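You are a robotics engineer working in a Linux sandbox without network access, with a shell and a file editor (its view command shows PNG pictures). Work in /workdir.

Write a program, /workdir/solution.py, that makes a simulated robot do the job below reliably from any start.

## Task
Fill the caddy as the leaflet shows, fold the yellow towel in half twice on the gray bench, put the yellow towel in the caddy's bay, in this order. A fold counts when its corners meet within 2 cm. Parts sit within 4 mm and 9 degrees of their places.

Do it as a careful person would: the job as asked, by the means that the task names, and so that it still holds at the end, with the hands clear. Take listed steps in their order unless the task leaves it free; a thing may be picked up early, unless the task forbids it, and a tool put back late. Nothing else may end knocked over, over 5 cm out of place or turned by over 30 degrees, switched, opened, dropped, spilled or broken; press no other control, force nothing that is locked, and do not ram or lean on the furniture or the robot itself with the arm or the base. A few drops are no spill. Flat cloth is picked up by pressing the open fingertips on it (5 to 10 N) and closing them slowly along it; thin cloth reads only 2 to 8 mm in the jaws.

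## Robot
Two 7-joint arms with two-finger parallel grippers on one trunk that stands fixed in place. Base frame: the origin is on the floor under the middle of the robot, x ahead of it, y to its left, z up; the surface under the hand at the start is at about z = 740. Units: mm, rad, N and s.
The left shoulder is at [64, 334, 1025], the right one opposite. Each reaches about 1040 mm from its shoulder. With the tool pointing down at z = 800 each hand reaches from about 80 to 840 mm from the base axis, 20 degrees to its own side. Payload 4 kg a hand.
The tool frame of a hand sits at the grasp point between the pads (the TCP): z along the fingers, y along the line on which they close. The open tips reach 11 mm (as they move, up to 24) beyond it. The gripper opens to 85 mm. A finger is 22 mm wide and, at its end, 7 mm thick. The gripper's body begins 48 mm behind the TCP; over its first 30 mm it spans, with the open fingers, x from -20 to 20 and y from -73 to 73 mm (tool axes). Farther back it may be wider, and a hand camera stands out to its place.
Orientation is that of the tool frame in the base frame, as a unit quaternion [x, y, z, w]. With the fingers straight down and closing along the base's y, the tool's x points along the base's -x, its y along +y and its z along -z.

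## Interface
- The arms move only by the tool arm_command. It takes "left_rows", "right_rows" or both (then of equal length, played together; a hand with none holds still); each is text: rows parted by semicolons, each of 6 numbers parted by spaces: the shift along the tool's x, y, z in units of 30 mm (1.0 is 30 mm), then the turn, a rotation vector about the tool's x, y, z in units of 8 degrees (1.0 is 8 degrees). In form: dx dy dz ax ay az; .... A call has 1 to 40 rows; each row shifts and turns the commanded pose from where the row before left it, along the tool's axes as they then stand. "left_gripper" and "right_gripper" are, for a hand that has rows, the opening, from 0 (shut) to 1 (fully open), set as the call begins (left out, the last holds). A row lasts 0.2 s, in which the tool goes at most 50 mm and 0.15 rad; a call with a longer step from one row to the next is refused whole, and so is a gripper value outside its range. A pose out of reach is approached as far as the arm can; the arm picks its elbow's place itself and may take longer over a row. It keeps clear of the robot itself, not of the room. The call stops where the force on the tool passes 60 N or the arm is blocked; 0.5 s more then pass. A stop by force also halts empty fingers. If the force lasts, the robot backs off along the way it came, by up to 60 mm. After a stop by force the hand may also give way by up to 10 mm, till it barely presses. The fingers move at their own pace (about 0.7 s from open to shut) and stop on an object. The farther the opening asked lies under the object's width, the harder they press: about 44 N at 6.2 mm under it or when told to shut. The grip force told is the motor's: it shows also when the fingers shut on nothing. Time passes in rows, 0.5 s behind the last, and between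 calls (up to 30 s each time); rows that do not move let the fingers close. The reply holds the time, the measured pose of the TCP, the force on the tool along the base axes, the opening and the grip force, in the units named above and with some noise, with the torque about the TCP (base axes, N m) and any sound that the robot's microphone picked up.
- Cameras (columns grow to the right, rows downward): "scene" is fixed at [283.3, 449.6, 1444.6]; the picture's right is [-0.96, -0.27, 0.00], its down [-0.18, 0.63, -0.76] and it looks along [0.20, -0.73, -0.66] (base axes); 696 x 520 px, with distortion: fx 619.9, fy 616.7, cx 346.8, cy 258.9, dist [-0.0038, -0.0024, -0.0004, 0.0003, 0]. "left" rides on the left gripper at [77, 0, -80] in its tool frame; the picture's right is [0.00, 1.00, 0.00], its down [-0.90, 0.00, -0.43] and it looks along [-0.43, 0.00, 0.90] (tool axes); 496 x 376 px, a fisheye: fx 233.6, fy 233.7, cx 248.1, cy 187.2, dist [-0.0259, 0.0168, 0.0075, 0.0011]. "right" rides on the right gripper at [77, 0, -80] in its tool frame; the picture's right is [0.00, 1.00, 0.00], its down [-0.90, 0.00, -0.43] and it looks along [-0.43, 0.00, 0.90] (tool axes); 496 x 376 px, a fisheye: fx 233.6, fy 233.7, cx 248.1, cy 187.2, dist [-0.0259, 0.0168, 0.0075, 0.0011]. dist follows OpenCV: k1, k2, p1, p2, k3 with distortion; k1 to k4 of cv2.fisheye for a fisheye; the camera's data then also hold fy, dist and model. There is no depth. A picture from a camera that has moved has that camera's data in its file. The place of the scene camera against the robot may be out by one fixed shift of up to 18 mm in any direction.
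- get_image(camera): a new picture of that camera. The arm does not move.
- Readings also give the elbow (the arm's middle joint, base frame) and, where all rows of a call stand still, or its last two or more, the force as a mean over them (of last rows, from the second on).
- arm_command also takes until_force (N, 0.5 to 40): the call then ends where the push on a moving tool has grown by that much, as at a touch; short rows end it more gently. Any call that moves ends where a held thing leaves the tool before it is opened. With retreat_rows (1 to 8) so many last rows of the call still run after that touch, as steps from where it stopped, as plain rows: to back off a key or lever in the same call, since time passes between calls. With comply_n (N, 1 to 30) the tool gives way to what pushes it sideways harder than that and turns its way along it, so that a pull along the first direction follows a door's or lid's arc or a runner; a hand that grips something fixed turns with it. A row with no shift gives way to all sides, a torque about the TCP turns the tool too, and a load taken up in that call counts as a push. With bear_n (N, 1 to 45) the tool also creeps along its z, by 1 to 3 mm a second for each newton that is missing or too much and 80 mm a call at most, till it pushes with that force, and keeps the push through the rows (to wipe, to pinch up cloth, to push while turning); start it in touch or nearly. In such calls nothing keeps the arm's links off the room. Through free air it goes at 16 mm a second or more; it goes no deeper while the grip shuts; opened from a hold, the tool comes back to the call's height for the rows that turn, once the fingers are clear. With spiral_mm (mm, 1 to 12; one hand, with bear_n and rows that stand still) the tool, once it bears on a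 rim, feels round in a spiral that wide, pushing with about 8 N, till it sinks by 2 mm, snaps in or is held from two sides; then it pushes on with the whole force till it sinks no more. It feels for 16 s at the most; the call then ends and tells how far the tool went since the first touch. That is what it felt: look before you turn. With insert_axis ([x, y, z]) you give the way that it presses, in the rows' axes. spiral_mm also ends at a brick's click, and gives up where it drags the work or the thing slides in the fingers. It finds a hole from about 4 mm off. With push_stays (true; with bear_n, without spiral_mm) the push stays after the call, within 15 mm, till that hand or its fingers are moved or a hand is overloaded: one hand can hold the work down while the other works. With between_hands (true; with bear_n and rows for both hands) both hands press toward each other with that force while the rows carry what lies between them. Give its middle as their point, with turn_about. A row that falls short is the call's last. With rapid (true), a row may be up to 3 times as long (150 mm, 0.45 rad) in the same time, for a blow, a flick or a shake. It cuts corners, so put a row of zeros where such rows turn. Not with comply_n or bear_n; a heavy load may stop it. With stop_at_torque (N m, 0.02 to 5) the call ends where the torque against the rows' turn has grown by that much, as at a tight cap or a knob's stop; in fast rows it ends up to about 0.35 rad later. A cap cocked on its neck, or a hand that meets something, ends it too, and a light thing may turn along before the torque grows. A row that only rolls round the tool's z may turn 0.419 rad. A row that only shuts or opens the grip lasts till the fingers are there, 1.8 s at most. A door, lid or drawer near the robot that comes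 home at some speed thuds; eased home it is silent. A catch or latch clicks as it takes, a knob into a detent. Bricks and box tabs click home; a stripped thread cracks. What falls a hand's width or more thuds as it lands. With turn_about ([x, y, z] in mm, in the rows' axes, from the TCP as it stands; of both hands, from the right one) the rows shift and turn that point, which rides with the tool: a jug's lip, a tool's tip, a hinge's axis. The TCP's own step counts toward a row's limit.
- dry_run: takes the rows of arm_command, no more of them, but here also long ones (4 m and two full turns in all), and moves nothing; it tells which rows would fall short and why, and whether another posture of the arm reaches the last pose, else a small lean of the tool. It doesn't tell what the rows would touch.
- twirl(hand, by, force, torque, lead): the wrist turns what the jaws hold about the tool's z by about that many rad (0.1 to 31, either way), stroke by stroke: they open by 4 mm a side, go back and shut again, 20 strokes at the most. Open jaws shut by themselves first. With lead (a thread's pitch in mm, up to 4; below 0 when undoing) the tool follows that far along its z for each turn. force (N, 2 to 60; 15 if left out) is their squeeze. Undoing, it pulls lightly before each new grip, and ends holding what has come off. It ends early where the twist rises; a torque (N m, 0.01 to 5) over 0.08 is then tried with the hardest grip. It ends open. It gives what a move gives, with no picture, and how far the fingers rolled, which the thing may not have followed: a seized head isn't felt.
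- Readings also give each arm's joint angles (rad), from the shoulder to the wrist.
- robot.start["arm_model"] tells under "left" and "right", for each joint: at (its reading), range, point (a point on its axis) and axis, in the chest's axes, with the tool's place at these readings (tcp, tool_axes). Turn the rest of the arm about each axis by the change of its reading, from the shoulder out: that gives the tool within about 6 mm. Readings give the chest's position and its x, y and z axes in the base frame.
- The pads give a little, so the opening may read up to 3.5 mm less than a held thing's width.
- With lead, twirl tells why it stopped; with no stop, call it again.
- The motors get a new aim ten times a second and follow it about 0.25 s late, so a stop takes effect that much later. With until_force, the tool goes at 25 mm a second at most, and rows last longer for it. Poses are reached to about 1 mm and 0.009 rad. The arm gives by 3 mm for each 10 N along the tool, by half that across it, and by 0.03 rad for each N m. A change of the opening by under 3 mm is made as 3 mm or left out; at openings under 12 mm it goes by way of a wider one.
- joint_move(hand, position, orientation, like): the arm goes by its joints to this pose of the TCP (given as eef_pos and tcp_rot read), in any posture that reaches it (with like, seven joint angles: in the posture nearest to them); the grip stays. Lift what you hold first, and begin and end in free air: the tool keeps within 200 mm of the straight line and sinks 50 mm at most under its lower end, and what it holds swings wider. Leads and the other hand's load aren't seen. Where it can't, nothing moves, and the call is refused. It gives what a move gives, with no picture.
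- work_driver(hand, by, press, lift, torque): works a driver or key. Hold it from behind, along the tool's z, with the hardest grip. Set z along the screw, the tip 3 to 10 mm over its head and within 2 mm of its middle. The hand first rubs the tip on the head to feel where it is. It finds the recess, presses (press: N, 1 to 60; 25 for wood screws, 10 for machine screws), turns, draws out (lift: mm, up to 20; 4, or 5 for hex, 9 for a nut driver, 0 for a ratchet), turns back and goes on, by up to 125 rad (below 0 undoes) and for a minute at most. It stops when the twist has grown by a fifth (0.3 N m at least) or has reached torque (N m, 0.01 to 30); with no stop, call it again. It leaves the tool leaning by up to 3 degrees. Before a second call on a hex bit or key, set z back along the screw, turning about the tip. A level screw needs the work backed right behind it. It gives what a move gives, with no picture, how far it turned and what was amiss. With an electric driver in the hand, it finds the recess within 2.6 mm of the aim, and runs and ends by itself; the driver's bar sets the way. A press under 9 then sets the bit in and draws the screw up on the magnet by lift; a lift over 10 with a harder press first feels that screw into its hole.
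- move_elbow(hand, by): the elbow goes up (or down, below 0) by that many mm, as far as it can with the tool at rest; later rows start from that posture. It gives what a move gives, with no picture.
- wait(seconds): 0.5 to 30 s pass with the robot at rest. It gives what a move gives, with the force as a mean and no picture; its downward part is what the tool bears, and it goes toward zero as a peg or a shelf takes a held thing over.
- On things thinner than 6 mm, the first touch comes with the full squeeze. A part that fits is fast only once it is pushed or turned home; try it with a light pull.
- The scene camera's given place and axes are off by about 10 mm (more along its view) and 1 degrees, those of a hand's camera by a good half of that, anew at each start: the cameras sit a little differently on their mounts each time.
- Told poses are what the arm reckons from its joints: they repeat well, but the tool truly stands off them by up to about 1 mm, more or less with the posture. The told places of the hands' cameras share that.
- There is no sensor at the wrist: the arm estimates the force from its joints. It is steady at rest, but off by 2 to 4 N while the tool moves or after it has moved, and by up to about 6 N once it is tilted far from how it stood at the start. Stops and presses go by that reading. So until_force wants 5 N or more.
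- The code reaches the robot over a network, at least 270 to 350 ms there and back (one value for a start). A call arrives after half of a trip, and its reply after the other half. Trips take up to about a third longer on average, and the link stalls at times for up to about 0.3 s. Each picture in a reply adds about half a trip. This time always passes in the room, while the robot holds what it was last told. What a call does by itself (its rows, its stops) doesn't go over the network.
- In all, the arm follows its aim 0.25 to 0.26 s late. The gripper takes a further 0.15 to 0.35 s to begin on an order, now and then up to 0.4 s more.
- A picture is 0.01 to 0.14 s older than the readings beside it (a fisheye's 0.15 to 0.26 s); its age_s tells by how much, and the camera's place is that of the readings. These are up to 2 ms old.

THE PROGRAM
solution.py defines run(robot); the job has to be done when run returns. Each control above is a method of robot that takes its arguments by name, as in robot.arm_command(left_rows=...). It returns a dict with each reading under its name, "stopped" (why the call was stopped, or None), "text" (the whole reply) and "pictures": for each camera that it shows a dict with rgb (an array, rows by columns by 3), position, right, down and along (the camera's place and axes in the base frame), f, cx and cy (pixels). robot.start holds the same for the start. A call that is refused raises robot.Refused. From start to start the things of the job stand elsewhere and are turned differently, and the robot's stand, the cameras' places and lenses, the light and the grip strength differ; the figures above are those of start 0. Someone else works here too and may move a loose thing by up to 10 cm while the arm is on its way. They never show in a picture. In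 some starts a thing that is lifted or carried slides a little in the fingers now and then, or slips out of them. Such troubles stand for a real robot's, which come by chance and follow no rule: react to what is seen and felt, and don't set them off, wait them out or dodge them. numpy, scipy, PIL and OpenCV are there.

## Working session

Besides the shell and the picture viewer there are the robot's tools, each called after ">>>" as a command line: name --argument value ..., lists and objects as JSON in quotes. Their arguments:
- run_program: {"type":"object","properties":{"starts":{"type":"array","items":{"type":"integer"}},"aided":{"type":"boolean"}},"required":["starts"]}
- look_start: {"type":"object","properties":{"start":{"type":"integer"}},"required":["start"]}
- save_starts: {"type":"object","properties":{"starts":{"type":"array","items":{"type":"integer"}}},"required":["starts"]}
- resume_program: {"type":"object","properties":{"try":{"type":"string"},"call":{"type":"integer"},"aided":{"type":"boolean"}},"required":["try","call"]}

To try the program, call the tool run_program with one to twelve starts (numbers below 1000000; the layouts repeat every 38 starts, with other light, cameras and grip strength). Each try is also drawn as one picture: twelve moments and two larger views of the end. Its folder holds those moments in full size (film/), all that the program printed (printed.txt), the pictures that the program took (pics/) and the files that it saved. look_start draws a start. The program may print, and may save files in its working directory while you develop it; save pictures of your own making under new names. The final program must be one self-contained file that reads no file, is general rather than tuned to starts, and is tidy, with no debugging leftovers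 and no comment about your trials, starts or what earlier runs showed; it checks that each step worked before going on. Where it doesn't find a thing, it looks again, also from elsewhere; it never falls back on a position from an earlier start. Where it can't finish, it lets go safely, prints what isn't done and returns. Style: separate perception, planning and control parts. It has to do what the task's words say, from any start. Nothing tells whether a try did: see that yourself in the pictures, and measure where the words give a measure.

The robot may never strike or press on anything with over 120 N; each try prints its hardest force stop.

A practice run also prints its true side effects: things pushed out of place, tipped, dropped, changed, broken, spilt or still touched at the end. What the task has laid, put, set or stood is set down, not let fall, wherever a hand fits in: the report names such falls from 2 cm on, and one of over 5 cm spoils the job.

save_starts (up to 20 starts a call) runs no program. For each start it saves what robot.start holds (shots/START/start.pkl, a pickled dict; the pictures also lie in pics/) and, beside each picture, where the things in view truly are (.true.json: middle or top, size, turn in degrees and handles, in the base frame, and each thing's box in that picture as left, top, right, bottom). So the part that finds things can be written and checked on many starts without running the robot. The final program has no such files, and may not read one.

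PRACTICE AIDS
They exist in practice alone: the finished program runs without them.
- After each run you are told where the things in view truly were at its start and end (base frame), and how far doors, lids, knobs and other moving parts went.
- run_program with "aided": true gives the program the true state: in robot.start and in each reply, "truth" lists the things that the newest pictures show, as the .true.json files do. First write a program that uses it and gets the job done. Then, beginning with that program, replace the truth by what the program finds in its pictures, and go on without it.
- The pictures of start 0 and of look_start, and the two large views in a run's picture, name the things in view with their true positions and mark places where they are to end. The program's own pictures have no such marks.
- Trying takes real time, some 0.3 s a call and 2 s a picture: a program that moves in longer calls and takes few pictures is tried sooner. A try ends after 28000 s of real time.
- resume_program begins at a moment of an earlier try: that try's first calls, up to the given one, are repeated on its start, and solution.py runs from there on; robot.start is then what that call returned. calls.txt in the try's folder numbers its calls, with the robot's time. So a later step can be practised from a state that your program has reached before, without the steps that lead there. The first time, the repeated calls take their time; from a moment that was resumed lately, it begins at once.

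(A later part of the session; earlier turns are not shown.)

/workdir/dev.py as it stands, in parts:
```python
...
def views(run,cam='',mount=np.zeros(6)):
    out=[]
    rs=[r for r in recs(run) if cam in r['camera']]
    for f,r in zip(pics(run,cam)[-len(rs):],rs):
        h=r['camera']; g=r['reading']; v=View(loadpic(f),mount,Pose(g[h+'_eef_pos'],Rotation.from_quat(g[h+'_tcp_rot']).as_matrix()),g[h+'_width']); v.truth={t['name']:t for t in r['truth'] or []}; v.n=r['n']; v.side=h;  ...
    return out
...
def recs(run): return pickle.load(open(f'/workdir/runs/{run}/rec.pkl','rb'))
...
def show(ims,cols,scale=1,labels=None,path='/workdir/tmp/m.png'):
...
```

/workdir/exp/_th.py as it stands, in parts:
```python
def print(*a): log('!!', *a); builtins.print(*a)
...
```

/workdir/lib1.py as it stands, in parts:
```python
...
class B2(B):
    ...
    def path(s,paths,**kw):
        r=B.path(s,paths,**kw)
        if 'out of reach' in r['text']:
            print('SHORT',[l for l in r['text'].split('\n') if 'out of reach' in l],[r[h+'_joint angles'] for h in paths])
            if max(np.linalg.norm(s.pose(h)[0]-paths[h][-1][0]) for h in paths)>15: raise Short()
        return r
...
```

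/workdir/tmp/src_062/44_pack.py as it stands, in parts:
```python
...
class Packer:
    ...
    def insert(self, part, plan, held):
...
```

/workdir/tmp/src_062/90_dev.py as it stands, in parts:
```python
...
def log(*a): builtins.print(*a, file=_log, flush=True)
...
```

```bash
cd /workdir; cat src/26_scene.py; cat src/24_parts.py
```

```text
# ============================================================================
# Perception: what is known about the things on the bench
# ============================================================================

LIKELY = 0.4  # least likeness at which a part counts as seen


def least_likeness(part):
    """Bamboo hardly stands out from the wood that it is expected on."""
    return LIKELY - 0.1 * (part.mark == "bamboo")


class Scene:
    """The places of the furniture and the parts, kept up to date from views."""

    def __init__(self, bench, caddy, board, leaflet):
        self.bench, self.caddy, self.board, self.leaflet = bench, caddy, board, leaflet
        self.parts = {}

    def hole(self, part):
        return self.caddy @ Pose([*part.hole[:2], FLOOR_Z - BENCH_Z])

    def stand(self, part):
        return self.board @ Pose([*part.stand, BOARD_Z - BENCH_Z])

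    def on_bench(self, points, margin=0.0):
        x0, x1, y0, y1 = self.bench
        x, y = points[..., 0], points[..., 1]
        return (x > x0 + margin) & (x < x1 - margin) & (y > y0 + margin) & (y < y1 - margin)

    def levels(self, point):
        """Heights of the flat tops on which a thing at this point may rest."""
        in_caddy, on_board = self.caddy.local(point)[:2], self.board.local(point)[:2]
        if (np.abs(in_caddy) < CADDY_HALF).all():
            return [INSERT_Z] if in_caddy[0] < INSERT_END else [FLOOR_Z]
        return [BENCH_Z, BOARD_Z] if (np.abs(on_board) < np.add(BOARD_HALF, 5)).all() else [BENCH_Z]

    def is_seated(self, part, sway=12.0):
        """Does a part stand in its hole, with its middle no more than `sway` out of the upright?"""
        if part not in self.parts:
            return False
        pose, hole = self.parts[part].pose, self.hole(part)
        if part.is_reversible and tilt_of(pose) > 90:
            pose = reversed_pose(part, pose)
        turn = abs(wrap(pose.yaw - hole.yaw, 360 / part.turns)) if part.turns else 0.0
        return (distance(pose.p, hole.p) < 4.5 and max(tilt_of(pose), turn) < 9
                and distance(pose.apply(part.middle), hole.apply(part.middle)) < sway)

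    def furniture(self):
        """Convex shapes of everything but the parts, the towel and the bench."""
        x, y = CADDY_HALF
        caddy = [(-x, x, -y, y, FLOOR_Z), (-x, INSERT_END, -y, y, INSERT_Z), (-x, WALL - x, -y, y, RIM_Z),
                 (x - WALL, x, -y, y, RIM_Z), (-x, x, -y, WALL - y, RIM_Z), (-x, x, y - WALL, y, RIM_Z)]
        x, y = BOARD_HALF
        board = [(-x, x, -y, y, BOARD_Z), (*RACK, RACK_Z), (*BRUSH_BLOCK, RACK_Z)]
        return [frame.apply(box_corners(*box[:4], 0, box[4] - BENCH_Z))
                for frame, boxes in ((self.caddy, caddy), (self.board, board)) for box in boxes] + self.leaflet_steps()

    def leaflet_steps(self):
        x, y = np.add(LEAFLET_HALF, 3)
        return [self.leaflet.apply(box_corners(x * (2 * s - 1), x, -y, y, 0, (s + 0.02) * LEAFLET_HEIGHT))
                for s in np.arange(0, 1, 0.025)]

    def part_shapes(self, without=None):
        return [shape for part, found in self.parts.items() if part is not without for shape in part.shapes(found.pose)]

    def lookalikes(self, view, colour):
        """Mask of where a view has other things in this colour: the leaflet, wood, holes and the floor."""
        x, y = np.add(LEAFLET_HALF, 5)
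        shapes = [self.leaflet.apply(np.vstack([box_corners(-x, x, -y, y, 0, 0)[::2],
                                                box_corners(x, x, -y, y, 0, LEAFLET_HEIGHT + 5)[:4]]))]
        if colour == "bamboo":
            furniture = self.furniture()
            shapes += [furniture[1], *furniture[6:9]]
        if colour in ("black", "brown"):
            shapes += [self.caddy.apply(box_corners(x - a, x + a, y - b, y + b, 20, 21))
                       for x, y, a, b in (part.hole for part in KIT)]
            return view.cover(shapes) | ~self.on_bench(view.ground, 4)
        return view.cover(shapes, 5)

    def sights(self, part, views, near=None):
        """The views' sights of a part. Other parts hide it; with `near`, only those in front of that point."""
        sights = []
        for view in views:
            shapes = self.part_shapes(without=part)
            if near is not None:
                depth = distance(near, view.camera.p) + 10
                shapes = [shape for shape in shapes if distance(shape.mean(axis=0), view.camera.p) < depth]
            sights.append(Sight(view, part, view.cover(shapes, 3), partial(self.lookalikes, view)))
        return sights

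    def confirm(self, part, views, allowance=0.0):
        """Renew a part's place if the views show it about where it was."""
        old = self.parts[part]
        sights = self.sights(part, views, old.pose.apply(part.middle))
        ways = ON_A_LEVEL if old.level else 0.4 * ANY_WAY
        options = [track(sights, old.pose, 0.3 * ways, old.floor, FINE), track(sights, old.pose, ways, old.floor)]
        scores = [likeness(sights, pose, old.floor) - 0.02 * min(distance(pose.p, old.pose.p), 4) for pose in options]
        if max(scores) < least_likeness(part) - allowance:
            return False
        pose = options[int(np.argmax(scores))]
        if part.is_blade and old.floor == RACK_Z:
            pose = self.place_in_rack(part, pose)
        self.parts[part] = replace(old, pose=pose, likeness=max(scores))
        return True

    def place_in_rack(self, part, seen):
        """The coloured ribs tell where the rack is, and the rack tells where the bamboo rib is."""
        if part.mark == "bamboo":
            return self.stand(part) if distance(seen.p, self.stand(part).p) < 6 else seen
        self.board = self.board.shifted(seen.p - self.stand(part).p)
        return seen

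    def finding_in_hole(self, part, views):
        """How a part that is in its hole stands or leans there."""
        hole, findings = self.hole(part), []
        sights = self.sights(part, views, hole.apply(part.middle))
        ways = np.vstack([0.05 * ON_A_LEVEL, turning_ways(part, hole, hole.p + 7 * UP, 0.05 * np.eye(3)[:2])])
        askew = sorted((hole @ pose for pose in part.askew()), key=lambda pose: -likeness(sights, pose, INSERT_Z))
        for start in [hole] + askew[:3]:
            pose = track(sights, start, ways, INSERT_Z, (5, 4, 3) + FINE)
            findings.append(Finding(pose, likeness(sights, pose, INSERT_Z), False, INSERT_Z, True))
        return max(findings, key=lambda finding: finding.likeness - 0.003 * tilt_of(finding.pose))

    def confirm_in_hole(self, part, views):
        self.parts[part] = self.finding_in_hole(part, views)
        return self.parts[part].likeness > least_likeness(part) - 0.05 and self.is_seated(part)

    def confirm_caddy(self, view, held=(), guess=None):
        """Renew the caddy's place from a view, past the shapes of a held thing; False if it isn't there."""
        seated = [part for part in KIT if self.is_seated(part)]
        empty = [part for part in KIT if part not in seated]
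        hidden = view.cover(self.part_shapes() + list(held), 7)
        if guess is not None:
            caddy = track_caddy(view, guess, empty, view.cover(held, 7), (9.0, 6.0, 4.0, 2.5, 1.75))
        else:
            caddy = track_caddy(view, self.caddy, empty, hidden) if view.camera.p[2] > INSERT_Z + 70 else self.caddy
        if caddy is None:
            return False
        for part in seated:
            self.parts[part].pose = caddy @ self.caddy.inverse() @ self.parts[part].pose
        self.caddy = caddy
        return True

    def held_pose(self, part, view, expected):
        """The pose of a held part in the tool frame: as expected, unless the view shows that it has slid.

        A blade is seen edge on, which tells too little.
        """
        if part.is_blade:
            return expected
        tool = view.tool
        pose, sights = tool @ expected, self.sights(part, [view], tool.p)
        pads = tool.apply(vec(0, 0, 12))
        turns = np.array([0.12 * tool.R[:, 1]] + [0.12 * pose.R[:, 2]] * (part.turns == 4))
        ways = np.vstack([np.c_[4 * tool.R.T[[0, 2]], np.zeros((2, 3))], turning_ways(part, pose, pads, turns)])
        best, score = pose, likeness(sights, pose) + 0.15
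        for turn in (np.zeros(3), *(2.5 * turns), *(-2.5 * turns)):
            seen = track(sights, pose.turned(rot_vector(turn), pads), ways)
            drift = np.abs(view.project(seen.apply(part.vertices)) - view.project(pose.apply(part.vertices))).max()
            if drift > 2.5 and likeness(sights, seen) > max(score, LIKELY):
                best, score = seen, likeness(sights, seen)
        return tool.inverse() @ best

    def seek(self, part, views, around=None, radius=0.0):
        """Search the views for a part, anywhere or round a point, and note its place if it is there."""
        self.parts.pop(part, None)
        x0, _, y0, _ = self.bench
        grid = Grid(x0 - 10, x0 + 640, y0, y0 + 1100, 3.0)
        allowed = np.abs(self.leaflet.local(grid.points(BENCH_Z))[..., :2]) > LEAFLET_HALF
        allowed = allowed.any(axis=-1)
        if around is not None:
            allowed &= np.hypot(grid.x - around[0], grid.y - around[1]) < radius
        findings = search(self.sights(part, views), grid, allowed, self.levels)
        if around is not None and distance(around[:2], self.hole(part).p[:2]) < radius:
            findings.append(self.finding_in_hole(part, views))
        findings = [found for found in findings if found.likeness > LIKELY]
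        if findings:
            self.parts[part] = max(findings, key=Finding.merit)
        return part in self.parts

    def check_stands(self, views):
        """Note which parts stand in the drying board."""
        for part in KIT:
            if part.stand and part not in self.parts:
                self.parts[part] = Finding(self.stand(part), 0.0, True, RACK_Z)
                if not self.confirm(part, views, 0.05):
                    del self.parts[part]


# ============================================================================
# Perception: the parts
# ============================================================================

# Ways in which a pose may change, as rows of (shift, turn) scaled to what is usual.
ANY_WAY = np.diag([8, 8, 8, 0.3, 0.3, 0.3])
ON_A_LEVEL = ANY_WAY[[0, 1, 5]]

# How far (px) edges are sought in each round of tracking.
COARSE, FINE = (8, 6, 4, 3, 2, 1.5, 1.5), (2.5, 2.5, 2, 1.5, 1.5)


class Sight:
    """What one view tells about one part.

    `hidden` masks what other things take up; `lookalikes` masks, by colour, where that colour proves little.
    """

    def __init__(self, view, part, hidden, lookalikes):
        self.view, self.part = view, part
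        self.clear = view.clear * ~hidden
        self.evidence = {}
        for _, colour in part.pieces:
            evidence = view.evidence(colour, DISTINCT if colour == "bamboo" else DISTINCT + WOODS)
            if colour == "white":
                evidence = np.where(view.fit(colour) > 2, 0.3 * view.clear, np.minimum(evidence, 0))
            self.evidence[colour] = np.where(lookalikes(colour), np.minimum(evidence, 0.15), evidence) * ~hidden

    def shows(self, pose):
        """The share of the part that this view could see at a pose."""
        points = pose.apply(self.part.vertices)
        return float(self.view.sample(self.clear, points[None]).mean())

    def pieces(self, pose, floor):
        """The pieces' vertices in the room, cut off at the floor, the farthest piece first."""
        placed = [(pose.apply(vertices), colour) for vertices, colour in self.part.pieces]
        for points, _ in placed:
            points[:, 2] = np.maximum(points[:, 2], floor)
        return sorted(placed, key=lambda piece: -distance(piece[0].mean(axis=0), self.view.camera.p))

    def overlap(self, pose, floor):
        """Summed evidence under the part's shape at a pose, and the pixels of it in sight."""
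        pieces = [(self.view.project(points), colour) for points, colour in self.pieces(pose, floor)]
        every = np.vstack([pixels for pixels, _ in pieces])
        low = np.maximum(np.floor(every.min(axis=0)).astype(int), 0)
        high = np.minimum(np.ceil(every.max(axis=0)).astype(int) + 1, self.clear.shape[::-1])
        if (high <= low).any():
            return 0.0, 0.0
        window = np.s_[low[1]:high[1], low[0]:high[0]]
        labels = np.zeros((high - low)[::-1], np.uint8)
        for label, (pixels, _) in enumerate(pieces, 1):
            fill_hull(labels, pixels - low, label)
        total = sum(self.evidence[colour][window][labels == label].sum()
                    for label, (_, colour) in enumerate(pieces, 1))
        return float(total), float(self.clear[window][labels > 0].sum())

    def outline(self, pose, floor):
        """For each piece: points on its visible outline, their outward normals in the picture, its colour."""
        hulls = []
        for points, colour in self.pieces(pose, floor):
            pixels = self.view.project(points)
            order = cv2.convexHull(np.float32(pixels), returnPoints=False)[:, 0]
            ring = np.r_[order, order[0]]
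            sides = np.diff(pixels[ring], axis=0)
            hulls.append((points[ring], pixels[order], sides, unit(sides[:, ::-1] * [1, -1]), colour))
        for index, (ring, _, sides, normals, colour) in enumerate(hulls):
            run = np.r_[0, np.cumsum(np.linalg.norm(sides, axis=1))]
            at = np.arange(0.7, run[-1], 2.0)
            points = np.column_stack([np.interp(at, run, ring[:, k]) for k in range(3)])
            pixels, keep = self.view.project(points), points[:, 2] > floor + 0.3
            for other, (_, corners, _, outward, other_colour) in enumerate(hulls):
                if other > index or (other < index and other_colour == colour):
                    keep &= ((pixels[:, None] - corners) * outward).sum(axis=2).max(axis=1) > 0.6
            if keep.any():
                yield points[keep], normals[np.searchsorted(run, at[keep]) - 1], colour

    def scan(self, pose, shifts):
        """A rough likeness of the part at a pose moved by each shift, and the share of it in sight."""
        middle = pose.apply(self.part.middle)
        moves = (self.view.project(middle + shifts) - self.view.project(middle))[:, None]
        total, seen, count = np.zeros(len(shifts)), np.zeros(len(shifts)), 5
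        for points, normals, colour in self.outline(pose, 0.0):
            pixels = self.view.project(points) + moves
            across = sum(sample(slope, pixels) * normals[:, k, None] for k, slope in enumerate(self.view.slopes))
            edge = np.minimum(np.linalg.norm(across, axis=2) / 14, 1)
            within, without = (sample(self.evidence[colour], pixels + side * normals) for side in (-2.5, 2.5))
            clear = sample(self.clear, pixels)
            total += (clear * (0.7 * edge + 0.3 * within - 0.15 * np.maximum(without, 0))).sum(axis=1)
            seen, count = seen + clear.sum(axis=1), count + len(points)
        return total / count, seen / count

    def edges(self, pose, floor, reach):
        """Outline points with normals, how far out the picture has its edge (px), and how surely.

        A long reach goes by the part's colour, a short one by the sharpest change.
        """
        offsets, found = np.arange(-reach - 2, reach + 2.01, 0.5), []
        for points, normals, colour in self.outline(pose, floor):
            lines = self.view.project(points)[:, None] + normals[:, None] * offsets[None, :, None]
            rows, clear = np.arange(len(points)), sample(self.clear, lines)
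            if reach > 2.5:
                evidence = sample(self.evidence[colour], lines)
                choice = (np.cumsum(evidence, axis=1) - 0.03 * offsets ** 2)[:, 4:-4].argmax(axis=1) + 4
                sure = np.minimum(evidence[rows, choice - 3], -evidence[rows, choice + 4]) * 2
                out = offsets[choice] + 0.25
            else:
                slope = np.linalg.norm(np.gradient(sample(self.view.rgb, lines), axis=1), axis=2)
                slope = cv2.GaussianBlur(slope, (0, 1), 1.0)
                choice = (slope * np.exp(-0.5 * (offsets / reach) ** 2))[:, 3:-3].argmax(axis=1) + 3
                out, strength, _ = peak_offsets(slope, offsets, choice)
                sure = (strength - 1.5) / 4
            sure = np.clip(sure, 0, 1) * (np.minimum(clear[rows, choice - 3], clear[rows, choice + 3]) > 0.99)
            found.append((points, normals, out, sure, clear[:, len(offsets) // 2]))
        return [np.concatenate(column) for column in zip(*found)]


def nudged(part, pose, change):
    """A pose shifted, and turned about the part's middle."""
    return pose.turned(rot_vector(change[3:]), pose.apply(part.middle)).shifted(change[:3])


def turning_ways(part, pose, point, turns):
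    """Ways to change a pose by these rotation vectors about a point."""
    return np.c_[np.cross(turns, pose.apply(part.middle) - point), turns]


def track(sights, pose, ways=ANY_WAY, floor=0.0, reaches=COARSE):
    """Pull a part's pose onto its outlines in the views, changing it only in the given ways."""
    part, amounts, start = sights[0].part, np.zeros(len(ways)), pose
    for reach in reaches:
        slopes, misses, weights = [], [], []
        for sight in sights:
            edges = sight.edges(pose, floor, reach)
            if not edges:
                continue
            points, normals, out, sure, _ = edges
            arms = points - pose.apply(part.middle)
            moved = points + 0.01 * (ways[:, None, :3] + np.cross(ways[:, None, 3:], arms))
            slopes.append(((sight.view.project(moved) - sight.view.project(points)) * normals).sum(axis=2).T * 100)
            misses.append(out)
            weights.append(sure)
        if not slopes:
            break
        slope, miss, weight = np.vstack(slopes), np.concatenate(misses), np.concatenate(weights)
        step = np.zeros(len(ways))
        for tolerance in (reach, reach / 2, reach / 3):
            trust = weight / (1 + ((miss - slope @ step) / tolerance) ** 2)
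            step = np.linalg.solve((slope.T * trust) @ slope + 3 * np.eye(len(ways)),
                                   (slope.T * trust) @ miss - 3 * amounts)
        amounts = amounts + step
        pose = nudged(part, start, amounts @ ways)
    return pose


def colour_match(sights, pose, floor=0.0):
    """From -1 to 1: how well the pixels under a part's shape have its colours."""
    sums = [sight.overlap(pose, floor) for sight in sights]
    return sum(total / (count + 30) for total, count in sums) / (sum(count / (count + 30) for _, count in sums) + 0.1)


def likeness(sights, pose, floor=0.0):
    """From -1 to 1: how well a part at a pose fits the views in colour and outline."""
    hits = seen = 0.0
    for sight in sights:
        edges = sight.edges(pose, floor, 2)
        if edges:
            _, _, out, sure, clear = edges
            hits += (sure * np.exp(-0.5 * (out / 0.9) ** 2)).sum() / (clear.sum() + 10)
            seen += clear.sum() / (clear.sum() + 10)
    return 0.4 * colour_match(sights, pose, floor) + 0.6 * hits / (seen + 0.1)


def tilt_of(pose):
    return float(np.degrees(np.arccos(np.clip(pose.R[2, 2], -1, 1))))


def reversed_pose(part, pose):
    """The pose of the part with its ends swapped."""
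    return pose @ Pose([0, 0, part.height], rot_x(180))


def resting(part, R, middle, level):
    """The pose of a part, turned as R, with its middle over a point and its lowest point on a level."""
    return Pose(at_height(middle - R @ part.middle, level - (part.vertices @ R.T)[:, 2].min()), R)


def settled(part, pose, levels):
    """The nearest pose in which the part stands or lies flat on one of the levels; None if none is near."""
    tilt = tilt_of(pose)
    if tilt < 14 or tilt > 166:
        R = rot_vector(swing_between(pose.R[:, 2], UP * np.sign(pose.R[2, 2]))) @ pose.R
    elif abs(tilt - part.lying) < 10:
        R = rot_z(bearing(pose.R[:, 2])) @ rot_y(part.lying)
        if part.is_blade:
            if abs(pose.R[2, 0]) < 0.97:
                return None
            R = R @ rot_z(0 if pose.R[2, 0] < 0 else 180)
    else:
        return None
    middle = pose.apply(part.middle)
    options = [resting(part, R, middle, level) for level in levels]
    best = min(options, key=lambda option: abs(option.apply(part.middle)[2] - middle[2]))
    return best if abs(best.apply(part.middle)[2] - middle[2]) < 7 else None


@dataclass
class Finding:
    """Where a part is. `level` tells that it rests flat; below `floor` it is hidden in a stand or hole."""
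    pose: Pose
    likeness: float
    level: bool
    floor: float = 0.0
    inspected: bool = False

    def merit(self):
        return self.likeness + 0.07 * (self.level or self.floor > 0)


def refine(sights, pose, levels):
    """The best finding near a pose, resting flat on one of `levels(point)` if that fits as well."""
    part = sights[0].part
    free = track(sights, pose, reaches=(4, 3) + FINE)
    findings = [Finding(free, likeness(sights, free), False)]
    for guess in (pose, free):
        flat = settled(part, guess, levels(guess.apply(part.middle)))
        if flat is not None:
            flat = track(sights, flat, ON_A_LEVEL, reaches=FINE)
            findings.append(Finding(flat, likeness(sights, flat), True))
    return max(findings, key=Finding.merit)


def attitudes(part):
    """Ways in which a part may stand, lie or lean."""
    for tilt in (0, part.lying, 60) if part.is_reversible else (0, 180, part.lying, 60, 120):
        upright = tilt % 180 == 0
        turn = 360 if not upright or part.is_blade else 90 if part.turns else 1
        step = (15 if part.height < 100 else 6) * (2 if tilt in (60, 120) else 1)
        for yaw in range(0, turn, step):
            for roll in (0, 180) if part.is_blade and not upright else (0,):
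                yield rot_z(yaw) @ rot_y(tilt) @ rot_z(roll)


def likely_spots(sights, colour, grid, allowed, size, count=3):
    """Places on the bench where the views agree on a colour."""
    layers = []
    for z in BENCH_Z + vec(10, 25, 45):
        points = grid.points(z)
        pixels = [sight.view.project(points) for sight in sights]
        total = sum(sample(np.maximum(s.evidence[colour], -0.4), at) for s, at in zip(sights, pixels))
        seen = sum(sample(s.clear, at) for s, at in zip(sights, pixels))
        layers.append(cv2.GaussianBlur(total / (seen + 0.3), (0, 0), size / grid.step))
    heat = np.where(allowed, np.max(layers, axis=0), -1)
    enough = max(heat.max() - 0.45, -0.2)
    for _ in range(count):
        row, column = np.unravel_index(heat.argmax(), heat.shape)
        if heat[row, column] < enough:
            return
        yield grid.place(row, column)
        heat[np.hypot(grid.x - grid.x[row, column], grid.y - grid.y[row, column]) < 30] = -1


def guesses_at(sights, spot, anchor, level, count=4):
    """The likeliest distinct poses of a part whose point `anchor` is near a spot."""
    part, scored, kept = sights[0].part, [], []
    shifts = Grid(-21, 22, -21, 22, 3.0).points(0.0).reshape(-1, 3)
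    for R in attitudes(part):
        pose = resting(part, R, spot + R @ (part.middle - anchor), level)
        total, seen = np.sum([sight.scan(pose, shifts) for sight in sights], axis=0)
        scores = total / (seen + 0.3)
        scored.append((scores.max(), pose.shifted(shifts[scores.argmax()])))
    for _, pose in sorted(scored, key=lambda entry: -entry[0]):
        if len(kept) < count and all(differ(part, pose, other) for other in kept):
            kept.append(pose)
    return kept


def search(sights, grid, allowed, levels):
    """Findings that may be a part, anywhere in the allowed cells of a grid."""
    part, findings = sights[0].part, []
    colour = part.mark
    vertices = np.vstack([vertices for vertices, c in part.pieces if c == colour])
    anchor, size = (vertices.min(axis=0) + vertices.max(axis=0)) / 2, np.median(np.ptp(vertices, axis=0))
    for spot in likely_spots(sights, colour, grid, allowed, min(size, 30) / 4):
        near = sorted(sights, key=lambda s: distance(s.view.camera.p, spot) / (s.shows(Pose(spot)) + 0.01))[:3]
        findings += [refine(near, pose, levels) for pose in guesses_at(near, spot, anchor, max(levels(spot)))]
    return findings


def differ(part, a, b):
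    """Are two attitudes of a part clearly not the same?"""
    return a.R[:, 2] @ b.R[:, 2] < 0.7 or (part.is_blade and a.R[:, 1] @ b.R[:, 1] < 0.7)
```

```bash
cd /workdir; sed -n '207,232p' runs/063_start97/log.txt | cut -c1-190; python3 - <<'E'
import glob,re
for f in sorted(glob.glob('runs/*/log.txt')):
    part=None; n=0; ev=[]
    for l in open(f):
        m=re.match(r'>> PLAN (\w+ \w+)',l)
        if m: part=m[1]
        m=re.match(r'> held (\w+) \[(.*?)\] L([-\d.]+) err\[(.*?)\] tilt ([\d.]+)/(\d+)',l)
        if m:
            n+=1; e=[float(x) for x in m[4].split()]; d=[float(x) for x in m[2].split()]
            if max(map(abs,e))>2 or m[1]=='slid' or abs(float(m[5])-int(m[6]))>3: ev.append(f'{part}:{m[1]}{d if m[1]=="slid" else ""} L{m[3]} e{e} t{m[5]}/{m[6]}')
        if 'slipped' in l: ev.append(f'{part}:OUT')
    if n: print(f.split('/')[1],n,*ev,sep=' | ' )
E
```

```text
> lowered False [ 0.1 -0.2  2.7]
  #153 arm_c t274.4 r449 r[462.  -94.8 817.9] F[ 1.  -0.6  1.2] w6.0/31 q[-0.4  1.7  0.4  0.8  0.9]  
  #154 arm_c t278.8 r456 r[ 562.4 -420.2  829.8] F[ 0.6 -1.7 -0.8] w5.6/30 q[-0.1  1.6  0.1  0.9  0.6]  
#155 img right
> held same [0. 0. 0.] L0.27 err[-0.8 -1.4 25.5] tilt 0.2/3 yaw 0.3
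  #156 arm_c t280.7 r459 r[ 564.  -422.7  824.3] F[-3.  -3.5 17.3] w5.6/29 q[-0.1  1.6  0.1  0.8  0.6]  
  #157 arm_c t282.4 r462 r[ 566.7 -425.1  823.1] F[ 0.2 -0.8  0.9] w0.0/26 q[-0.1  1.6  0.1  0.8  0.6] {'until_force': 15} stopped in row 1 (right hand): the force on the tool changed by as 
  #158 arm_c t283.4 r463 r[ 566.5 -424.9  823.1] F[ 0.3 -1.   0.4] w0.0/26 q[-0.1  1.6  0.1  0.8  0.6]  
  #159 arm_c t284.9 r464 r[ 566.5 -424.9  823.1] F[ 0.3 -0.9  0.3] w17.9/0 q[-0.1  1.6  0.1  0.8  0.6] {'right_gripper': 0.21} 
  #160 arm_c t287.0 r466 r[ 566.4 -425.5  908.2] F[ 1.6 -1.5 -0.4] w17.9/0 q[-0.1  1.5  0.1  1.   0.6]  
#161 img right
  #162 arm_c t289.2 r470 r[ 521.6 -347.8  908. ] F[ 1.1 -1.9  0.4] w17.9/0 q[-0.1  1.7  0.1  1.   0.5]  
#163 img right
> confirm bamboo rib False 0.00 err[-14.   19.   24.2] tilt 0.0/90 yaw -2.0
!! bamboo rib: it is not as it was set down
  #164 arm_c t291.6 r474 r[ 521.7 -347.9  907.9] F[ 1.1 -1.9  0.4] w34.1/0 q[-0.1  1.7  0.1  1.   0.5] {'right_gripper': 0.4} 
  #165 arm_c t292.9 r475 r[ 521.6 -347.4  928.2] F[ 2.4 -1.5 -0.6] w34.1/0 q[-0.1  1.6  0.1  1.   0.5]  
  #166 arm_c t298.4 r481 r[ 495.2 -365.7  980. ] F[ 0.2 -1.5 -0.1] w34.1/0 q[ 0.5  1.6 -0.2  1.2 -2.1]  
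#167 img right
  #168 arm_c t302.2 r487 r[ 585.4 -459.2  980.3] F[-0.1 -2.  -0.5] w34.1/0 q[ 0.2  1.2 -0.1  1.3 -0.7]  
#169 img right
  #170 arm_c t306.9 r494 r[ 568.8 -369.2  980.5] F[ 0.6 -1.8  0.1] w34.1/0 q[-0.2  1.4  0.1  1.3  0.8]  
#171 img right
> seek bamboo rib False None
  #172 arm_c t311.9 r502 r[ 380.4 -391.4  977.8] F[ 1.  -0.9 -0.5] w34.1/0 q[-0.2  2.1 -0.2  0.9  0.9]  
#173 img right
015_start26 | 11 | red rib:slid[-11.4, -0.0, 4.9] L0.58 e[-1.1, -6.4, -6.9] t15.1/0 | red rib:same L0.51 e[0.4, 1.4, 2.7] t0.3/3 | red rib:slid[-12.4, -0.0, 6.9] L0.53 e[-1.6, -5.6, -7.6] t15.8/0 | red rib:same L0.54 e[-1.1, -4.5, -8.2] t0.2/16 | blue rib:slid[-13.9, 0.0, 5.7] L0.45 e[-1.4, -6.9, -6.6] t17.6/0 | bamboo rib:slid[-12.0, -0.0, 6.8] L0.20 e[-1.1, -6.1, -7.9] t17.3/1 | bamboo rib:same L0.26 e[-1.3, -3.2, -9.8] t0.3/18 | square stamp:slid[-0.4, 0.6, 1.4] L0.77 e[0.2, 0.1, -2.0] t91.4/93
017_start0 | 9 | square stamp:same L0.04 e[0.1, -0.7, -1.8] t0.1/5
017_start11 | 7 | bamboo rib:same L0.46 e[0.7, -2.6, 0.1] t0.3/0 | slip jar:slid[-1.9, -0.0, 1.8] L0.58 e[0.5, 0.5, -1.1] t2.7/0
017_start26 | 6
017_start9 | 10 | square stamp:slid[-10.4, 0.1, -2.7] L0.69 e[-3.1, -0.6, 2.0] t15.6/1 | square stamp:same L0.58 e[-3.9, -0.4, 0.9] t0.3/15 | square stamp:slid[14.4, -0.1, 1.5] L0.78 e[0.6, 0.2, -0.5] t21.2/23
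045_start13 | 8
045_start26 | 11 | slip jar:slid[-1.3, -0.0, 1.5] L0.73 e[-0.2, 0.1, -1.4] t1.3/0
045_start3 | 8
045_start9 | 4
063_start64 | 10 | square stamp:slid[-6.2, 2.3, 6.6] L0.49 e[-1.1, -1.8, -1.0] t14.3/1
063_start76 | 12 | blue rib:same L0.59 e[0.2, -0.6, 5.4] t0.1/1 | blue rib:same L0.52 e[-1.0, -0.3, 5.6] t0.4/1 | blue rib:same L0.63 e[-0.3, -0.8, 5.4] t0.1/2 | blue rib:same L0.61 e[-1.9, 0.2, 5.0] t0.2/2
063_start85 | 8
063_start97 | 12 | blue rib:same L0.42 e[-0.0, 0.1, 19.3] t0.1/9 | blue rib:same L0.40 e[0.2, -0.5, 18.2] t0.3/9 | bamboo rib:same L0.35 e[0.2, 0.2, 17.6] t0.2/2 | bamboo rib:same L0.33 e[0.3, -1.0, 22.5] t0.2/2 | bamboo rib:same L0.27 e[0.6, 0.1, 2.5] t0.1/1 | bamboo rib:same L0.27 e[-0.8, -1.4, 25.5] t0.2/3 | bamboo rib:same L0.20 e[0.9, -0.5, 2.0] t90.1/94
```

```bash
cd /workdir; cat src/15_models.py; cat src/34_grips.py
```

```text
# ============================================================================
# Models: the shapes of the things and of the hand
# ============================================================================

BENCH_Z = 740.0
BENCH_SIZE = (780.0, 1380.0)
WALL_TOP = 1500.0
SAFE_Z = 1040.0                # at this height a hand may swing freely
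HANDY_PLACE = vec(520, -500)   # where the right hand works most freely

# The caddy's frame stands on the bench in its middle; x points from the insert to the bay.
CADDY_HALF = (156.0, 106.0)
WALL = 6.0
RIM_Z, INSERT_Z, FLOOR_Z = BENCH_Z + 30, BENCH_Z + 20.5, BENCH_Z + 6
INSERT_END = -40.0
BAY_MIDDLE = vec(55, 0, 0)

# The drying board's frame stands on the bench in its middle; x points to the rack of ribs.
BOARD_HALF = (165.0, 80.0)
BOARD_Z, RACK_Z = BENCH_Z + 9, BENCH_Z + 29
RACK = (38.0, 158.0, -50.0, 50.0)
BRUSH_BLOCK = (-150.0, -120.0, 25.0, 55.0)

# The leaflet's frame stands on the bench under its middle; x points away from the reader.
LEAFLET_HALF = (97.0, 210.0)
LEAFLET_HEIGHT = 265.0

TOWEL = (317.0, 294.0)

SIDES = {"left": 1, "right": -1}
BLADE_LENGTH = 80.0
FULL_OPENING = 85.0
CAMERA_AT = vec(77, 0, -80)
CAMERA_AIM = unit(vec(-0.3, 0, 0.95))  # a line of sight well clear of the fingers


def turned(*profile):
    """Vertices of a round convex piece from (radius, height) pairs."""
    angles = np.linspace(0, 2 * np.pi, 24, endpoint=False)
    return np.vstack([np.c_[r * np.cos(angles), r * np.sin(angles), np.full(24, z)] for r, z in profile])


def box_corners(x0, x1, y0, y1, z0, z1):
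    return np.array(list(itertools.product((x0, x1), (y0, y1), (z0, z1))), float)


def rib_blade():
    outline = ((-40, 0), (-40, 21), (-28, 39), (-19, 48.5), (-11, 50.5), (28, 54.5), (34, 53.7),
               (38, 51), (40, 46), (40, 21), (40, 0))
    return np.array([(x, y, z) for y, z in outline for x in (-3, 3)], float)


@dataclass(frozen=True, eq=False)
class Part:
    """A part of the kit. Its frame stands in the middle of its foot, turned like the caddy's."""
    name: str
    pieces: tuple      # convex pieces as (vertices, colour)
    hole: tuple        # x, y and the half sizes of its hole in the caddy's frame
    turns: int         # how many ways round it fits its hole; 0 if it is round
    holds: tuple       # heights at which the pads may hold it, and its width there; the best first
    lying: float       # tilt of its axis when it lies on its side
    stand: tuple = ()  # x, y of its stand on the drying board

    @property
    def vertices(self):
        return np.vstack([vertices for vertices, _ in self.pieces])

    @property
    def height(self):
        return float(self.vertices[:, 2].max())

    @property
    def middle(self):
        return vec(0, 0, self.height / 2)

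    @property
    def mark(self):
        """The colour by which it is best found."""
        return next(colour for _, colour in self.pieces if colour != "white")

    @property
    def is_blade(self):
        return self.turns == 1

    @property
    def is_slim(self):
        return self.holds[0][1] < 15

    @property
    def is_reversible(self):
        return len(self.pieces) == 1 and not self.turns

    def has_flats(self, height):
        return self.turns == 4 and height < self.pieces[0][0][:, 2].max()

    def shapes(self, pose):
        return [pose.apply(vertices) for vertices, _ in self.pieces]

    def askew(self):
        """Poses in its hole besides the upright one: a blade may ride on an end of its slot, a stick lean on the rim."""
        if self.is_blade:
            return [Pose([0, -7 * side, 7.5], rot_x(-11 * side)) for side in (1, -1)]
        return [Pose(rot_z(turn) @ vec(-1, 0, 0.5), rot_z(turn) @ rot_y(7.8) @ rot_z(-turn))
                for turn in range(0, 360, 10) if self.is_slim]


def rib(colour, slot, stand):
    return Part(f"{colour} rib", ((rib_blade(), colour),), (slot, 50.2, 4, 41), 1, ((37, 6),), 90, (stand, 0))


def knob(colour):
    return (turned((7.5, 20), (7, 33)), colour), (turned((7, 33), (9.6, 41), (9.6, 48), (8, 52)), colour)


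# The leaflet's steps, in its order.
KIT = (
    rib("red", -54.5, 55), rib("blue", -94.3, 141), rib("bamboo", -134.2, 98),
    Part("slip jar", ((turned((18, 0), (18, 40)), "white"), (turned((18.5, 40), (18.5, 50)), "blue")),
         (-64.6, -20.8, 19, 19), 0, ((34, 37), (41, 37), (15, 36)), 89.3),
    Part("texture roller", ((turned((9.8, 0), (9.8, 66)), "orange"),),
         (-59.7, -82.6, 11, 11), 0, ((44, 20), (54, 20), (33, 20)), 90),
    Part("round stamp", ((turned((13, 0), (13, 20)), "brown"), *knob("brown")),
         (-128.5, -16.7, 14, 14), 0, ((39, 20), (44, 20), (10, 26)), 96.9),
    Part("square stamp", ((box_corners(-11, 11, -11, 11, 0, 20), "black"), *knob("black")),
         (-128.4, -79.6, 12, 12), 4, ((39, 20), (44, 20), (10, 22)), 92.9),
    Part("slip brush", ((turned((5, 0), (5, 103)), "bamboo"), (turned((5.4, 103), (5.4, 112)), "black"),
                        (turned((5, 112), (6, 120), (4, 131), (0.5, 140)), "white")),
         (-95.6, -52.7, 6, 6), 0, ((88, 11), (96, 11), (60, 11), (25, 11)), 89.5, (-135, 40)),
)


def fingertip_reach(opening):
    """How far the fingertips stand beyond the TCP."""
    return float(np.sqrt(57.15 ** 2 - (opening / 2 - 5.5) ** 2) - 32.8)


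def hand_boxes(opening):
    """The hand as boxes (x0, x1, y0, y1, z0, z1) in the tool frame; the two pads come first."""
    gap, tip = opening / 2, fingertip_reach(opening)
    finger = [(-11, 11, gap, gap + 7, tip - 38, tip),
              (-7.5, 7.5, gap + 7, gap + 13.5, tip - 38, tip - 6),
              (-19, 19, gap, gap + 34, tip - 54, tip - 38),
              (-19, 19, min(gap, 22), min(gap + 54, 73), -100, tip - 54)]
    boxes = [box for x0, x1, y0, y1, z0, z1 in finger
             for box in ((x0, x1, y0, y1, z0, z1), (x0, x1, -y1, -y0, z0, z1))]
    return np.array(boxes + [(-19, 19, -45, 45, -100, -48), (-58, -30, -19, 19, -120, -80),
                             (35, 98, -17, 17, -125, -84), (30, 80, -48, 48, -175, -136),
                             (-36, 36, -38, 38, -260, -98), (-48, 48, -48, 48, -360, -260)], float)


# ============================================================================
# Planning: how to take a part and put it somewhere
# ============================================================================

MARGIN_COSTS = np.array([5.0, 2.0, 0.6, 0.0])
AWKWARD = 9.0     # cost beyond which a part is rather stood up first than taken straight to its hole
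PAD_DEPTH = 11.0  # how far from the fingertips the pads meet a part


@dataclass
class Grip:
    """A way to hold a part: the tool's pose in the part's frame, and the jaws' openings."""
    tool: Pose
    width: float
    opening: float
    cost: float = 0.0

    @property
    def release(self):
        return min(self.width + 12, FULL_OPENING)


@dataclass
class Transfer:
    """A grip on a part that is at `start` and is to go to `target`."""
    grip: Grip
    start: Pose
    target: Pose
    cost: float


def grips(part, pose):
    """Grips with the fingers across the part and pointing down, more or less."""
    def grip(point, R, width, extra, cost):
        tool = Pose(point, R).backed(fingertip_reach(width) - PAD_DEPTH)
        return Grip(tool, width, min(width + extra, FULL_OPENING), cost + 0.8 * (extra < 20))

    upward = pose.R[2]
    upright = abs(upward[2]) > 0.95
    if part.is_blade:
        spins, holds = ((0, 180), ((12, BLADE_LENGTH),)) if abs(upward[0]) > 0.9 else ((90, -90), part.holds)
    else:
        spins, holds = range(0, 360, 15) if upright else bearing(upward) + vec(0, 180, 18, -18, 162, 198), part.holds
    for spin, lean in itertools.product(spins, range(-180, 180, 15 if upright and not part.is_blade else 5)):
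        R = hand_down(spin, lean)
        if (pose.R @ R)[2, 2] < -0.5:
            for (rank, (height, width)), extra in itertools.product(enumerate(holds), (22, 10)):
                if not part.has_flats(height) or abs(wrap(spin, 90)) < 5:
                    yield grip(height * UP, R, width, extra, 0.2 * rank ** 2 + 3 * abs((pose.R @ R)[2, 1]))
    if not (upright or part.is_blade) and part.height < FULL_OPENING - 15:
        for side, lean, aside, extra in itertools.product((90, -90), range(-45, 46, 15), (0, 6, -6), (22, 10)):
            R = pose.R.T @ hand_down(bearing(pose.R[:, 2]) + side, lean)
            yield grip(part.middle + aside * R[:, 0], R, part.height, extra, 2 + abs(aside) / 6)


def posture_cost(reach, poses):
    """How awkward tool poses are for the arm; infinite out of its reach."""
    q, slack = reach.posture(poses)
    R = stacked(poses)[1]
    lean, camera_low = np.arccos(np.clip(-R[:, 2, 2], -1, 1)), np.maximum(-R[:, 2, 0], 0)
    cost = (4 * np.maximum(0.5 - slack, 0) + 1.5 * lean ** 2 + camera_low + 0.4 * np.abs(q[:, 4])
            + 0.12 * q[:, 6] ** 2 + 4 * np.maximum(0.45 - np.abs(q[:, 5]), 0))
    return np.where(slack > 0.04, cost, np.inf), q


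def approach_cost(reach, poses):
    """The same for tool poses that the hand comes down to."""
    cost, q = posture_cost(reach, poses)
    p, R = stacked(poses)
    for lift in (50, 100):
        elbow = reach.joints(p + lift * UP, R)[0][:, 3]
        cost[reach.limit[3] - np.abs(elbow) < 0.07] = np.inf
    return cost, q


def room_cost(reliefs, poses, opening, width):
    """How tight tool poses are; infinite where the hand would touch. The fingers may go round the part."""
    fingers, body = hand_points(opening)
    fingers = np.vstack([fingers, hand_points(width)[0]])
    free = (reliefs[0].rise(poses, fingers) < -0.9) & (reliefs[1].rise(poses, body) < -8)
    return np.where(free, MARGIN_COSTS[:, None], np.inf).min(axis=0)


def raised_off_floor(grip, part, pose):
    """The grip with the fingertips kept over what the part rests on; None if too little of it is then held."""
    tool, floor = pose @ grip.tool, pose.apply(part.vertices)[:, 2].min()
    lowest = min(tool.apply(box_corners(*pad))[:, 2].min() for pad in hand_boxes(grip.width)[:2])
    lift = max(floor + 1.5 - lowest, 0)
    bite = tool.apply(vec(0, 0, fingertip_reach(grip.width) - PAD_DEPTH))[2] - lowest - lift
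    if bite < 1.4:
        return None
    tool = pose.inverse() @ tool.shifted(lift * UP)
    return Grip(tool, grip.width, grip.opening, grip.cost + 0.3 * max(7 - bite, 0))


def feasible_grips(reach, reliefs, part, pose):
    """The best grips of each kind that the arm can take, each with its cost and joint angles."""
    options = [raised_off_floor(grip, part, pose) for grip in grips(part, pose)]
    kinds = {}
    for grip in filter(None, options):
        kinds.setdefault((grip.opening, grip.width), []).append(grip)
    found = []
    for (opening, width), kind in kinds.items():
        poses = [pose @ grip.tool for grip in kind]
        cost, q = approach_cost(reach, poses)
        cost = cost + room_cost(reliefs, poses, opening, width) + [grip.cost for grip in kind]
        found += [entry for entry in zip(cost, kind, q) if np.isfinite(entry[0])]
    return sorted(found, key=lambda entry: entry[0])


def best_target(reach, relief, grip, targets, now):
    """Of (pose, cost) pairs for a gripped part, the pose best reached from joint angles `now`, and its cost."""
    poses = [target @ grip.tool for target, _ in targets]
    cost, q = approach_cost(reach, poses)
    bends_back = q[:, 5] * now[5] < 0
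    cost = cost + 0.25 * np.abs(q - now)[:, 4:].sum(axis=1) + 3 * bends_back + [extra for _, extra in targets]
    best = [index for index in np.argsort(cost)[:30] if np.isfinite(cost[index])]
    if not best:
        return None, np.inf
    cost = cost[best] + room_cost((relief, relief), [poses[index] for index in best], grip.release, grip.width)
    return targets[best[cost.argmin()]][0], cost.min()


def plan_transfer(reach, scene, part, misses, targets):
    """The cheapest way to take a part to one of the targets, or None. Grasps like those that missed cost more."""
    reliefs = Relief(scene, without=part), Relief(scene)
    pose, best = scene.parts[part].pose, Transfer(None, None, None, np.inf)
    for start in (pose, reversed_pose(part, pose)) if part.is_reversible else (pose,):
        for cost, grip, q in feasible_grips(reach, reliefs, part, start)[:150]:
            cost += 3 * sum((start @ grip.tool).is_near(miss, 30, 0.4) for miss in misses)
            if cost < best.cost:
                target, placing = best_target(reach, reliefs[0], grip, targets, q)
                if cost + placing < best.cost:
                    best = Transfer(grip, start, target, cost + placing)
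    return best if best.grip else None


def centred(part, held, grip):
    """A part's pose in the tool frame once the closing pads have centred and squared it."""
    closing, axis = vec(0, 1, 0), held.R[:, 2]
    on_faces = part.is_blade or abs(axis @ closing) > 0.9
    across = held.R @ grip.tool.R[:, 1] if on_faces else unit(closing - axis * (axis @ closing))
    pads = held.apply(grip.tool.apply(vec(0, 0, 12)))
    return held.turned(rot_vector(swing_between(across, closing)), pads).shifted(-pads[1] * closing)


def vantage(reach, relief, point, camera, now, facing=None):
    """A tool pose with the camera at or near a place from which it sees a point well, or None."""
    inward = unit(at_height(reach.shoulder - camera, 0))
    poses, costs = [], []
    for pull, turn, lean in itertools.product((0, 60, 130, 220), range(-180, 180, 15), range(0, 61, 10)):
        R, place = hand_down(turn, lean), camera + pull * inward
        aim = np.degrees(np.arccos(np.clip(R @ CAMERA_AIM @ unit(point - place), -1, 1)))
        if aim < 24:
            poses.append(Pose(place - R @ CAMERA_AT, R))
            costs.append(pull / 30 + (aim / 16) ** 2 + (0 if facing is None else abs(wrap(turn - facing)) / 15))
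    cost, q = posture_cost(reach, poses)
    cost = cost + costs + 0.3 * np.abs(q - now)[:, 4:].sum(axis=1)
    cost[relief.rise(poses, np.vstack(hand_points(FULL_OPENING)))[-1] > -20] = np.inf
    return poses[cost.argmin()] if np.isfinite(cost.min()) else None


def beside(reach, pose, length):
    """A tool pose moved along the jaws' line, to the side that suits the arm."""
    poses = [pose.shifted(side * length * unit(at_height(pose.R[:, 1], 0))) for side in (1, -1)]
    return poses[posture_cost(reach, poses)[0].argmin()]


def hole_targets(scene, part):
    hole, turns = scene.hole(part), part.turns or 24
    return [(hole @ Pose(np.zeros(3), rot_z(360 * k / turns)), 0.0) for k in range(turns)]


def aside_targets(reach, scene, part, tilt):
    """Poses of a part standing (tilt 0) or lying on free spots, each with the cost of taking it up again."""
    targets = []
    for spot, yaw in itertools.product(Relief(scene, without=part).free_spots(scene), range(0, 360, 30)):
        pose = resting(part, rot_z(yaw) @ rot_y(tilt), spot, spot[2])
        hands = [hand_down(yaw + 180, 40), hand_down(yaw, -35)] if tilt else [hand_down(yaw + 90), hand_down(yaw - 90)]
        targets.append((pose, posture_cost(reach, [Pose(spot + 35 * UP, R) for R in hands])[0].min()))
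    return targets


def plan_step(reach, scene, part, misses):
    """A transfer into the part's hole or, failing that, one that leaves it better placed."""
    transfer_to = partial(plan_transfer, reach, scene, part, misses)
    plan = transfer_to(hole_targets(scene, part))
    if plan is not None and plan.cost < AWKWARD:
        return plan
    standing = transfer_to(aside_targets(reach, scene, part, 0))
    if plan is not None and (standing is None or standing.cost > plan.cost - 1 or tilt_of(plan.start) < 20):
        return plan
    return standing or transfer_to(aside_targets(reach, scene, part, part.lying))
```

```bash
cd /workdir; grep -B1 "^> held" runs/063_start97/log.txt | grep -o "^#[0-9]*\|err.*" | paste - - | head -8; grep -B1 "^> held" runs/063_start76/log.txt | grep -o "^#[0-9]*\|err.*" | paste - - | head -7; cat dev.py | head -80
```

```text
#45	err[ 0.5 -0.   0. ] tilt 0.3/0 yaw 0.2
#62	err[-0.   0.1 19.3] tilt 0.1/9 yaw -0.2
#80	err[ 0.2 -0.5 18.2] tilt 0.3/9 yaw -0.1
#97	err[ 0.2 -0.4  0.2] tilt 0.2/0 yaw 0.2
#114	err[ 0.2  0.2 17.6] tilt 0.2/2 yaw 0.2
#132	err[ 0.3 -1.  22.5] tilt 0.2/2 yaw -0.1
#149	err[0.6 0.1 2.5] tilt 0.1/1 yaw 0.1
#155	err[-0.8 -1.4 25.5] tilt 0.2/3 yaw 0.3
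#28	err[-0.1 -0.7 -0.1] tilt 0.1/0 yaw -0.0
#45	err[ 0.2 -0.6  5.4] tilt 0.1/1 yaw -0.1
#51	err[-1.  -0.3  5.6] tilt 0.4/1 yaw 0.3
#68	err[-0.3 -0.8  5.4] tilt 0.1/2 yaw -0.2
#74	err[-1.9  0.2  5. ] tilt 0.2/2 yaw -0.0
#91	err[-0.2 -0.9  0.3] tilt 0.1/0 yaw -0.0
#108	err[ 0.2 -0.6  0.3] tilt 0.1/0 yaw -0.0
import glob,pickle,json,sys,os
_src=''.join(open(f).read() for f in sorted(glob.glob('/workdir/src/[0-8]*.py')))
exec(compile(_src,'src','exec'))
np.set_printoptions(precision=1,suppress=True,linewidth=170)
def loadpic(path):
    d=json.load(open(path[:-4]+'.json')); d['rgb']=cv2.imread(path)[:,:,::-1].copy(); return d
def pics(run,cam=''):
    fs=sorted(glob.glob(f'/workdir/runs/{run}/pics/*{cam}.png'),key=lambda x:int(x.split('/')[-1].split('_')[0]))
    return [f for f in fs if not f.split('/')[-1].startswith('000')]
def views(run,cam='',mount=np.zeros(6)):
    out=[]
    rs=[r for r in recs(run) if cam in r['camera']]
    for f,r in zip(pics(run,cam)[-len(rs):],rs):
        h=r['camera']; g=r['reading']; v=View(loadpic(f),mount,Pose(g[h+'_eef_pos'],Rotation.from_quat(g[h+'_tcp_rot']).as_matrix()),g[h+'_width']); v.truth={t['name']:t for t in r['truth'] or []}; v.n=r['n']; v.side=h; out.append(v)
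    return out
def u8(a): return np.clip(a,0,255).astype(np.uint8)
def recs(run): return pickle.load(open(f'/workdir/runs/{run}/rec.pkl','rb'))
def truth0(i):
    T={}
    for c in ('scene','left','right'):
        for t in json.load(open(f'/workdir/shots/{i%38}/pics/000_{c}.true.json'))['things']: T[t['name']]=t
    return T
def plane(v,P,x0,x1,y0,y1,res,z=0):
    X,Y=np.meshgrid(np.arange(x1,x0,-res),np.arange(y1,y0,-res),indexing='ij')
    m=v.project(P.apply(np.stack([X,Y,0*X+z],-1))).astype(np.float32)
    return u8(cv2.remap(v.rgb,m[...,0],m[...,1],cv2.INTER_CUBIC))
def show(ims,cols,scale=1,labels=None,path='/workdir/tmp/m.png'):
    h=max(i.shape[0] for i in ims); w=max(i.shape[1] for i in ims); rows=-(-len(ims)//cols)
    M=np.zeros((rows*h,cols*w,3),np.uint8)
    for k,i in enumerate(ims):
        i=u8(i)
        if i.ndim==2: i=np.dstack([i]*3)
        M[k//cols*h:k//cols*h+i.shape[0],k%cols*w:k%cols*w+i.shape[1]]=i[:,:,::-1]
    M=cv2.resize(M,None,fx=scale,fy=scale,interpolation=cv2.INTER_AREA if scale<1 else cv2.INTER_CUBIC)
    for k,l in enumerate(labels or []): cv2.putText(M,str(l),(int(k%cols*w*scale)+3,int(k//cols*h*scale)+13),0,0.45,(0,255,255),1)
    cv2.imwrite(path,M)
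def caddy_true(i):
    t=truth0(i)['green caddy']; return Pose([*t['centre'][:2],740],rot_z(t['yaw']+90))
def true_pose(part,t):
    R=rot_z(t['yaw']+90)
    return Pose(np.array(t['centre'])-R@part.middle*[1,1,0]-[0,0,t['centre'][2]-t['foot_top_z'][0]],R)
def draw(v,part,pose,im,k=1,o=(0,0),col=(0,255,0)):
    for vert,c in part.pieces:
        h=cv2.convexHull(((v.project(pose.apply(vert))-o+0.5)*k-0.5).astype(np.float32)); cv2.polylines(im,[np.round(h*16).astype(np.int32)],True,col,1,cv2.LINE_AA,4)
def crop(v,part,pose,half=40,k=3,more=()):
    c=np.round(v.project(pose.apply(part.middle))).astype(int)-half
    im=cv2.warpAffine(u8(v.rgb),np.float32([[k,0,(0.5-c[0])*k-0.5],[0,k,(0.5-c[1])*k-0.5]]),(2*half*k,2*half*k),flags=cv2.INTER_CUBIC)
    draw(v,part,pose,im,k,c)
    for p in more: draw(v,part,p,im,k,c,(255,0,255))
    return im
PART={p.name:p for p in KIT}
def scene_of(st):
    M=pickle.load(open('/workdir/tmp/mounts.pkl','rb')); m,cp,cR=M[st]; C=Pose(cp,cR); vs=views(f'011_start{st}','right',m)[:4]
    be=find_bench(vs); L=find_leaflet(vs,C) or Pose([be[0]+570,be[2]+690,740])
    return Scene(be,C,find_board(vs,C),L),vs
import re
def mount_of(run):
    for l in open(f'/workdir/runs/{run}/log.txt'):
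        if l.startswith('> mount'): return np.array(eval(l[8:]))
def events(run,pat):
    out=[];last=None
    for l in open(f'/workdir/runs/{run}/log.txt'):
        m=re.match(r'#(\d+) img',l)
        if m: last=int(m.group(1))
        if re.search(pat,l): out.append((last,l.strip()))
    return out
def bench_true(i):
    T=truth0(i)
    if 'gray bench' not in T:
        return (345.,1125.,-860.,520.)
    b=T['gray bench']['top']; return (b[0]-390,b[0]+390,b[1]-690,b[1]+690)
def drawo(v,o,h=3):
    im=u8(v.rgb).copy()
    if o: cv2.polylines(im,[np.round(v.project(o.border+h*UP)*16).astype(np.int32)],True,(255,0,255),1,cv2.LINE_AA,4)
    return im
def load_scene(run):
    d=pickle.load(open(f'/workdir/runs/{run}/scene.pkl','rb')); return Scene(d['bench'],*[Pose(*f) for f in d['frames']]),d['mount']
```

```bash
cd /workdir; cat > tmp/hb.py <<'E'
import sys; sys.path.insert(0,'/workdir')
from dev import *
ims=[];L=[]
for run,ns in (('063_start97',(45,62,97,114,132,149,155)),('063_start76',(28,45,108))):
    for v in views(run):
        if v.n in ns: ims.append(v.rgb[110:376,188:308]); L.append(v.n)
show(ims,5,2.6,L)
for run in ('063_start97',):
    last={}
    for r in recs(run):
        for t in r['truth'] or []:
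            if t['name'] in ('texture roller','round stamp','bamboo rib'):
                c=tuple(t['centre'])
                if t['name']!='bamboo rib' and last.get(t['name'])!=c: print(r['n'],t['name'],c)
                last[t['name']]=c
E
python3 tmp/hb.py
```

```text
3 texture roller (502.0, -296.0, 773.0)
3 round stamp (661.0, -352.0, 775.0)
62 round stamp (685.0, -301.0, 752.0)
155 texture roller (584.0, -285.0, 750.0)
```

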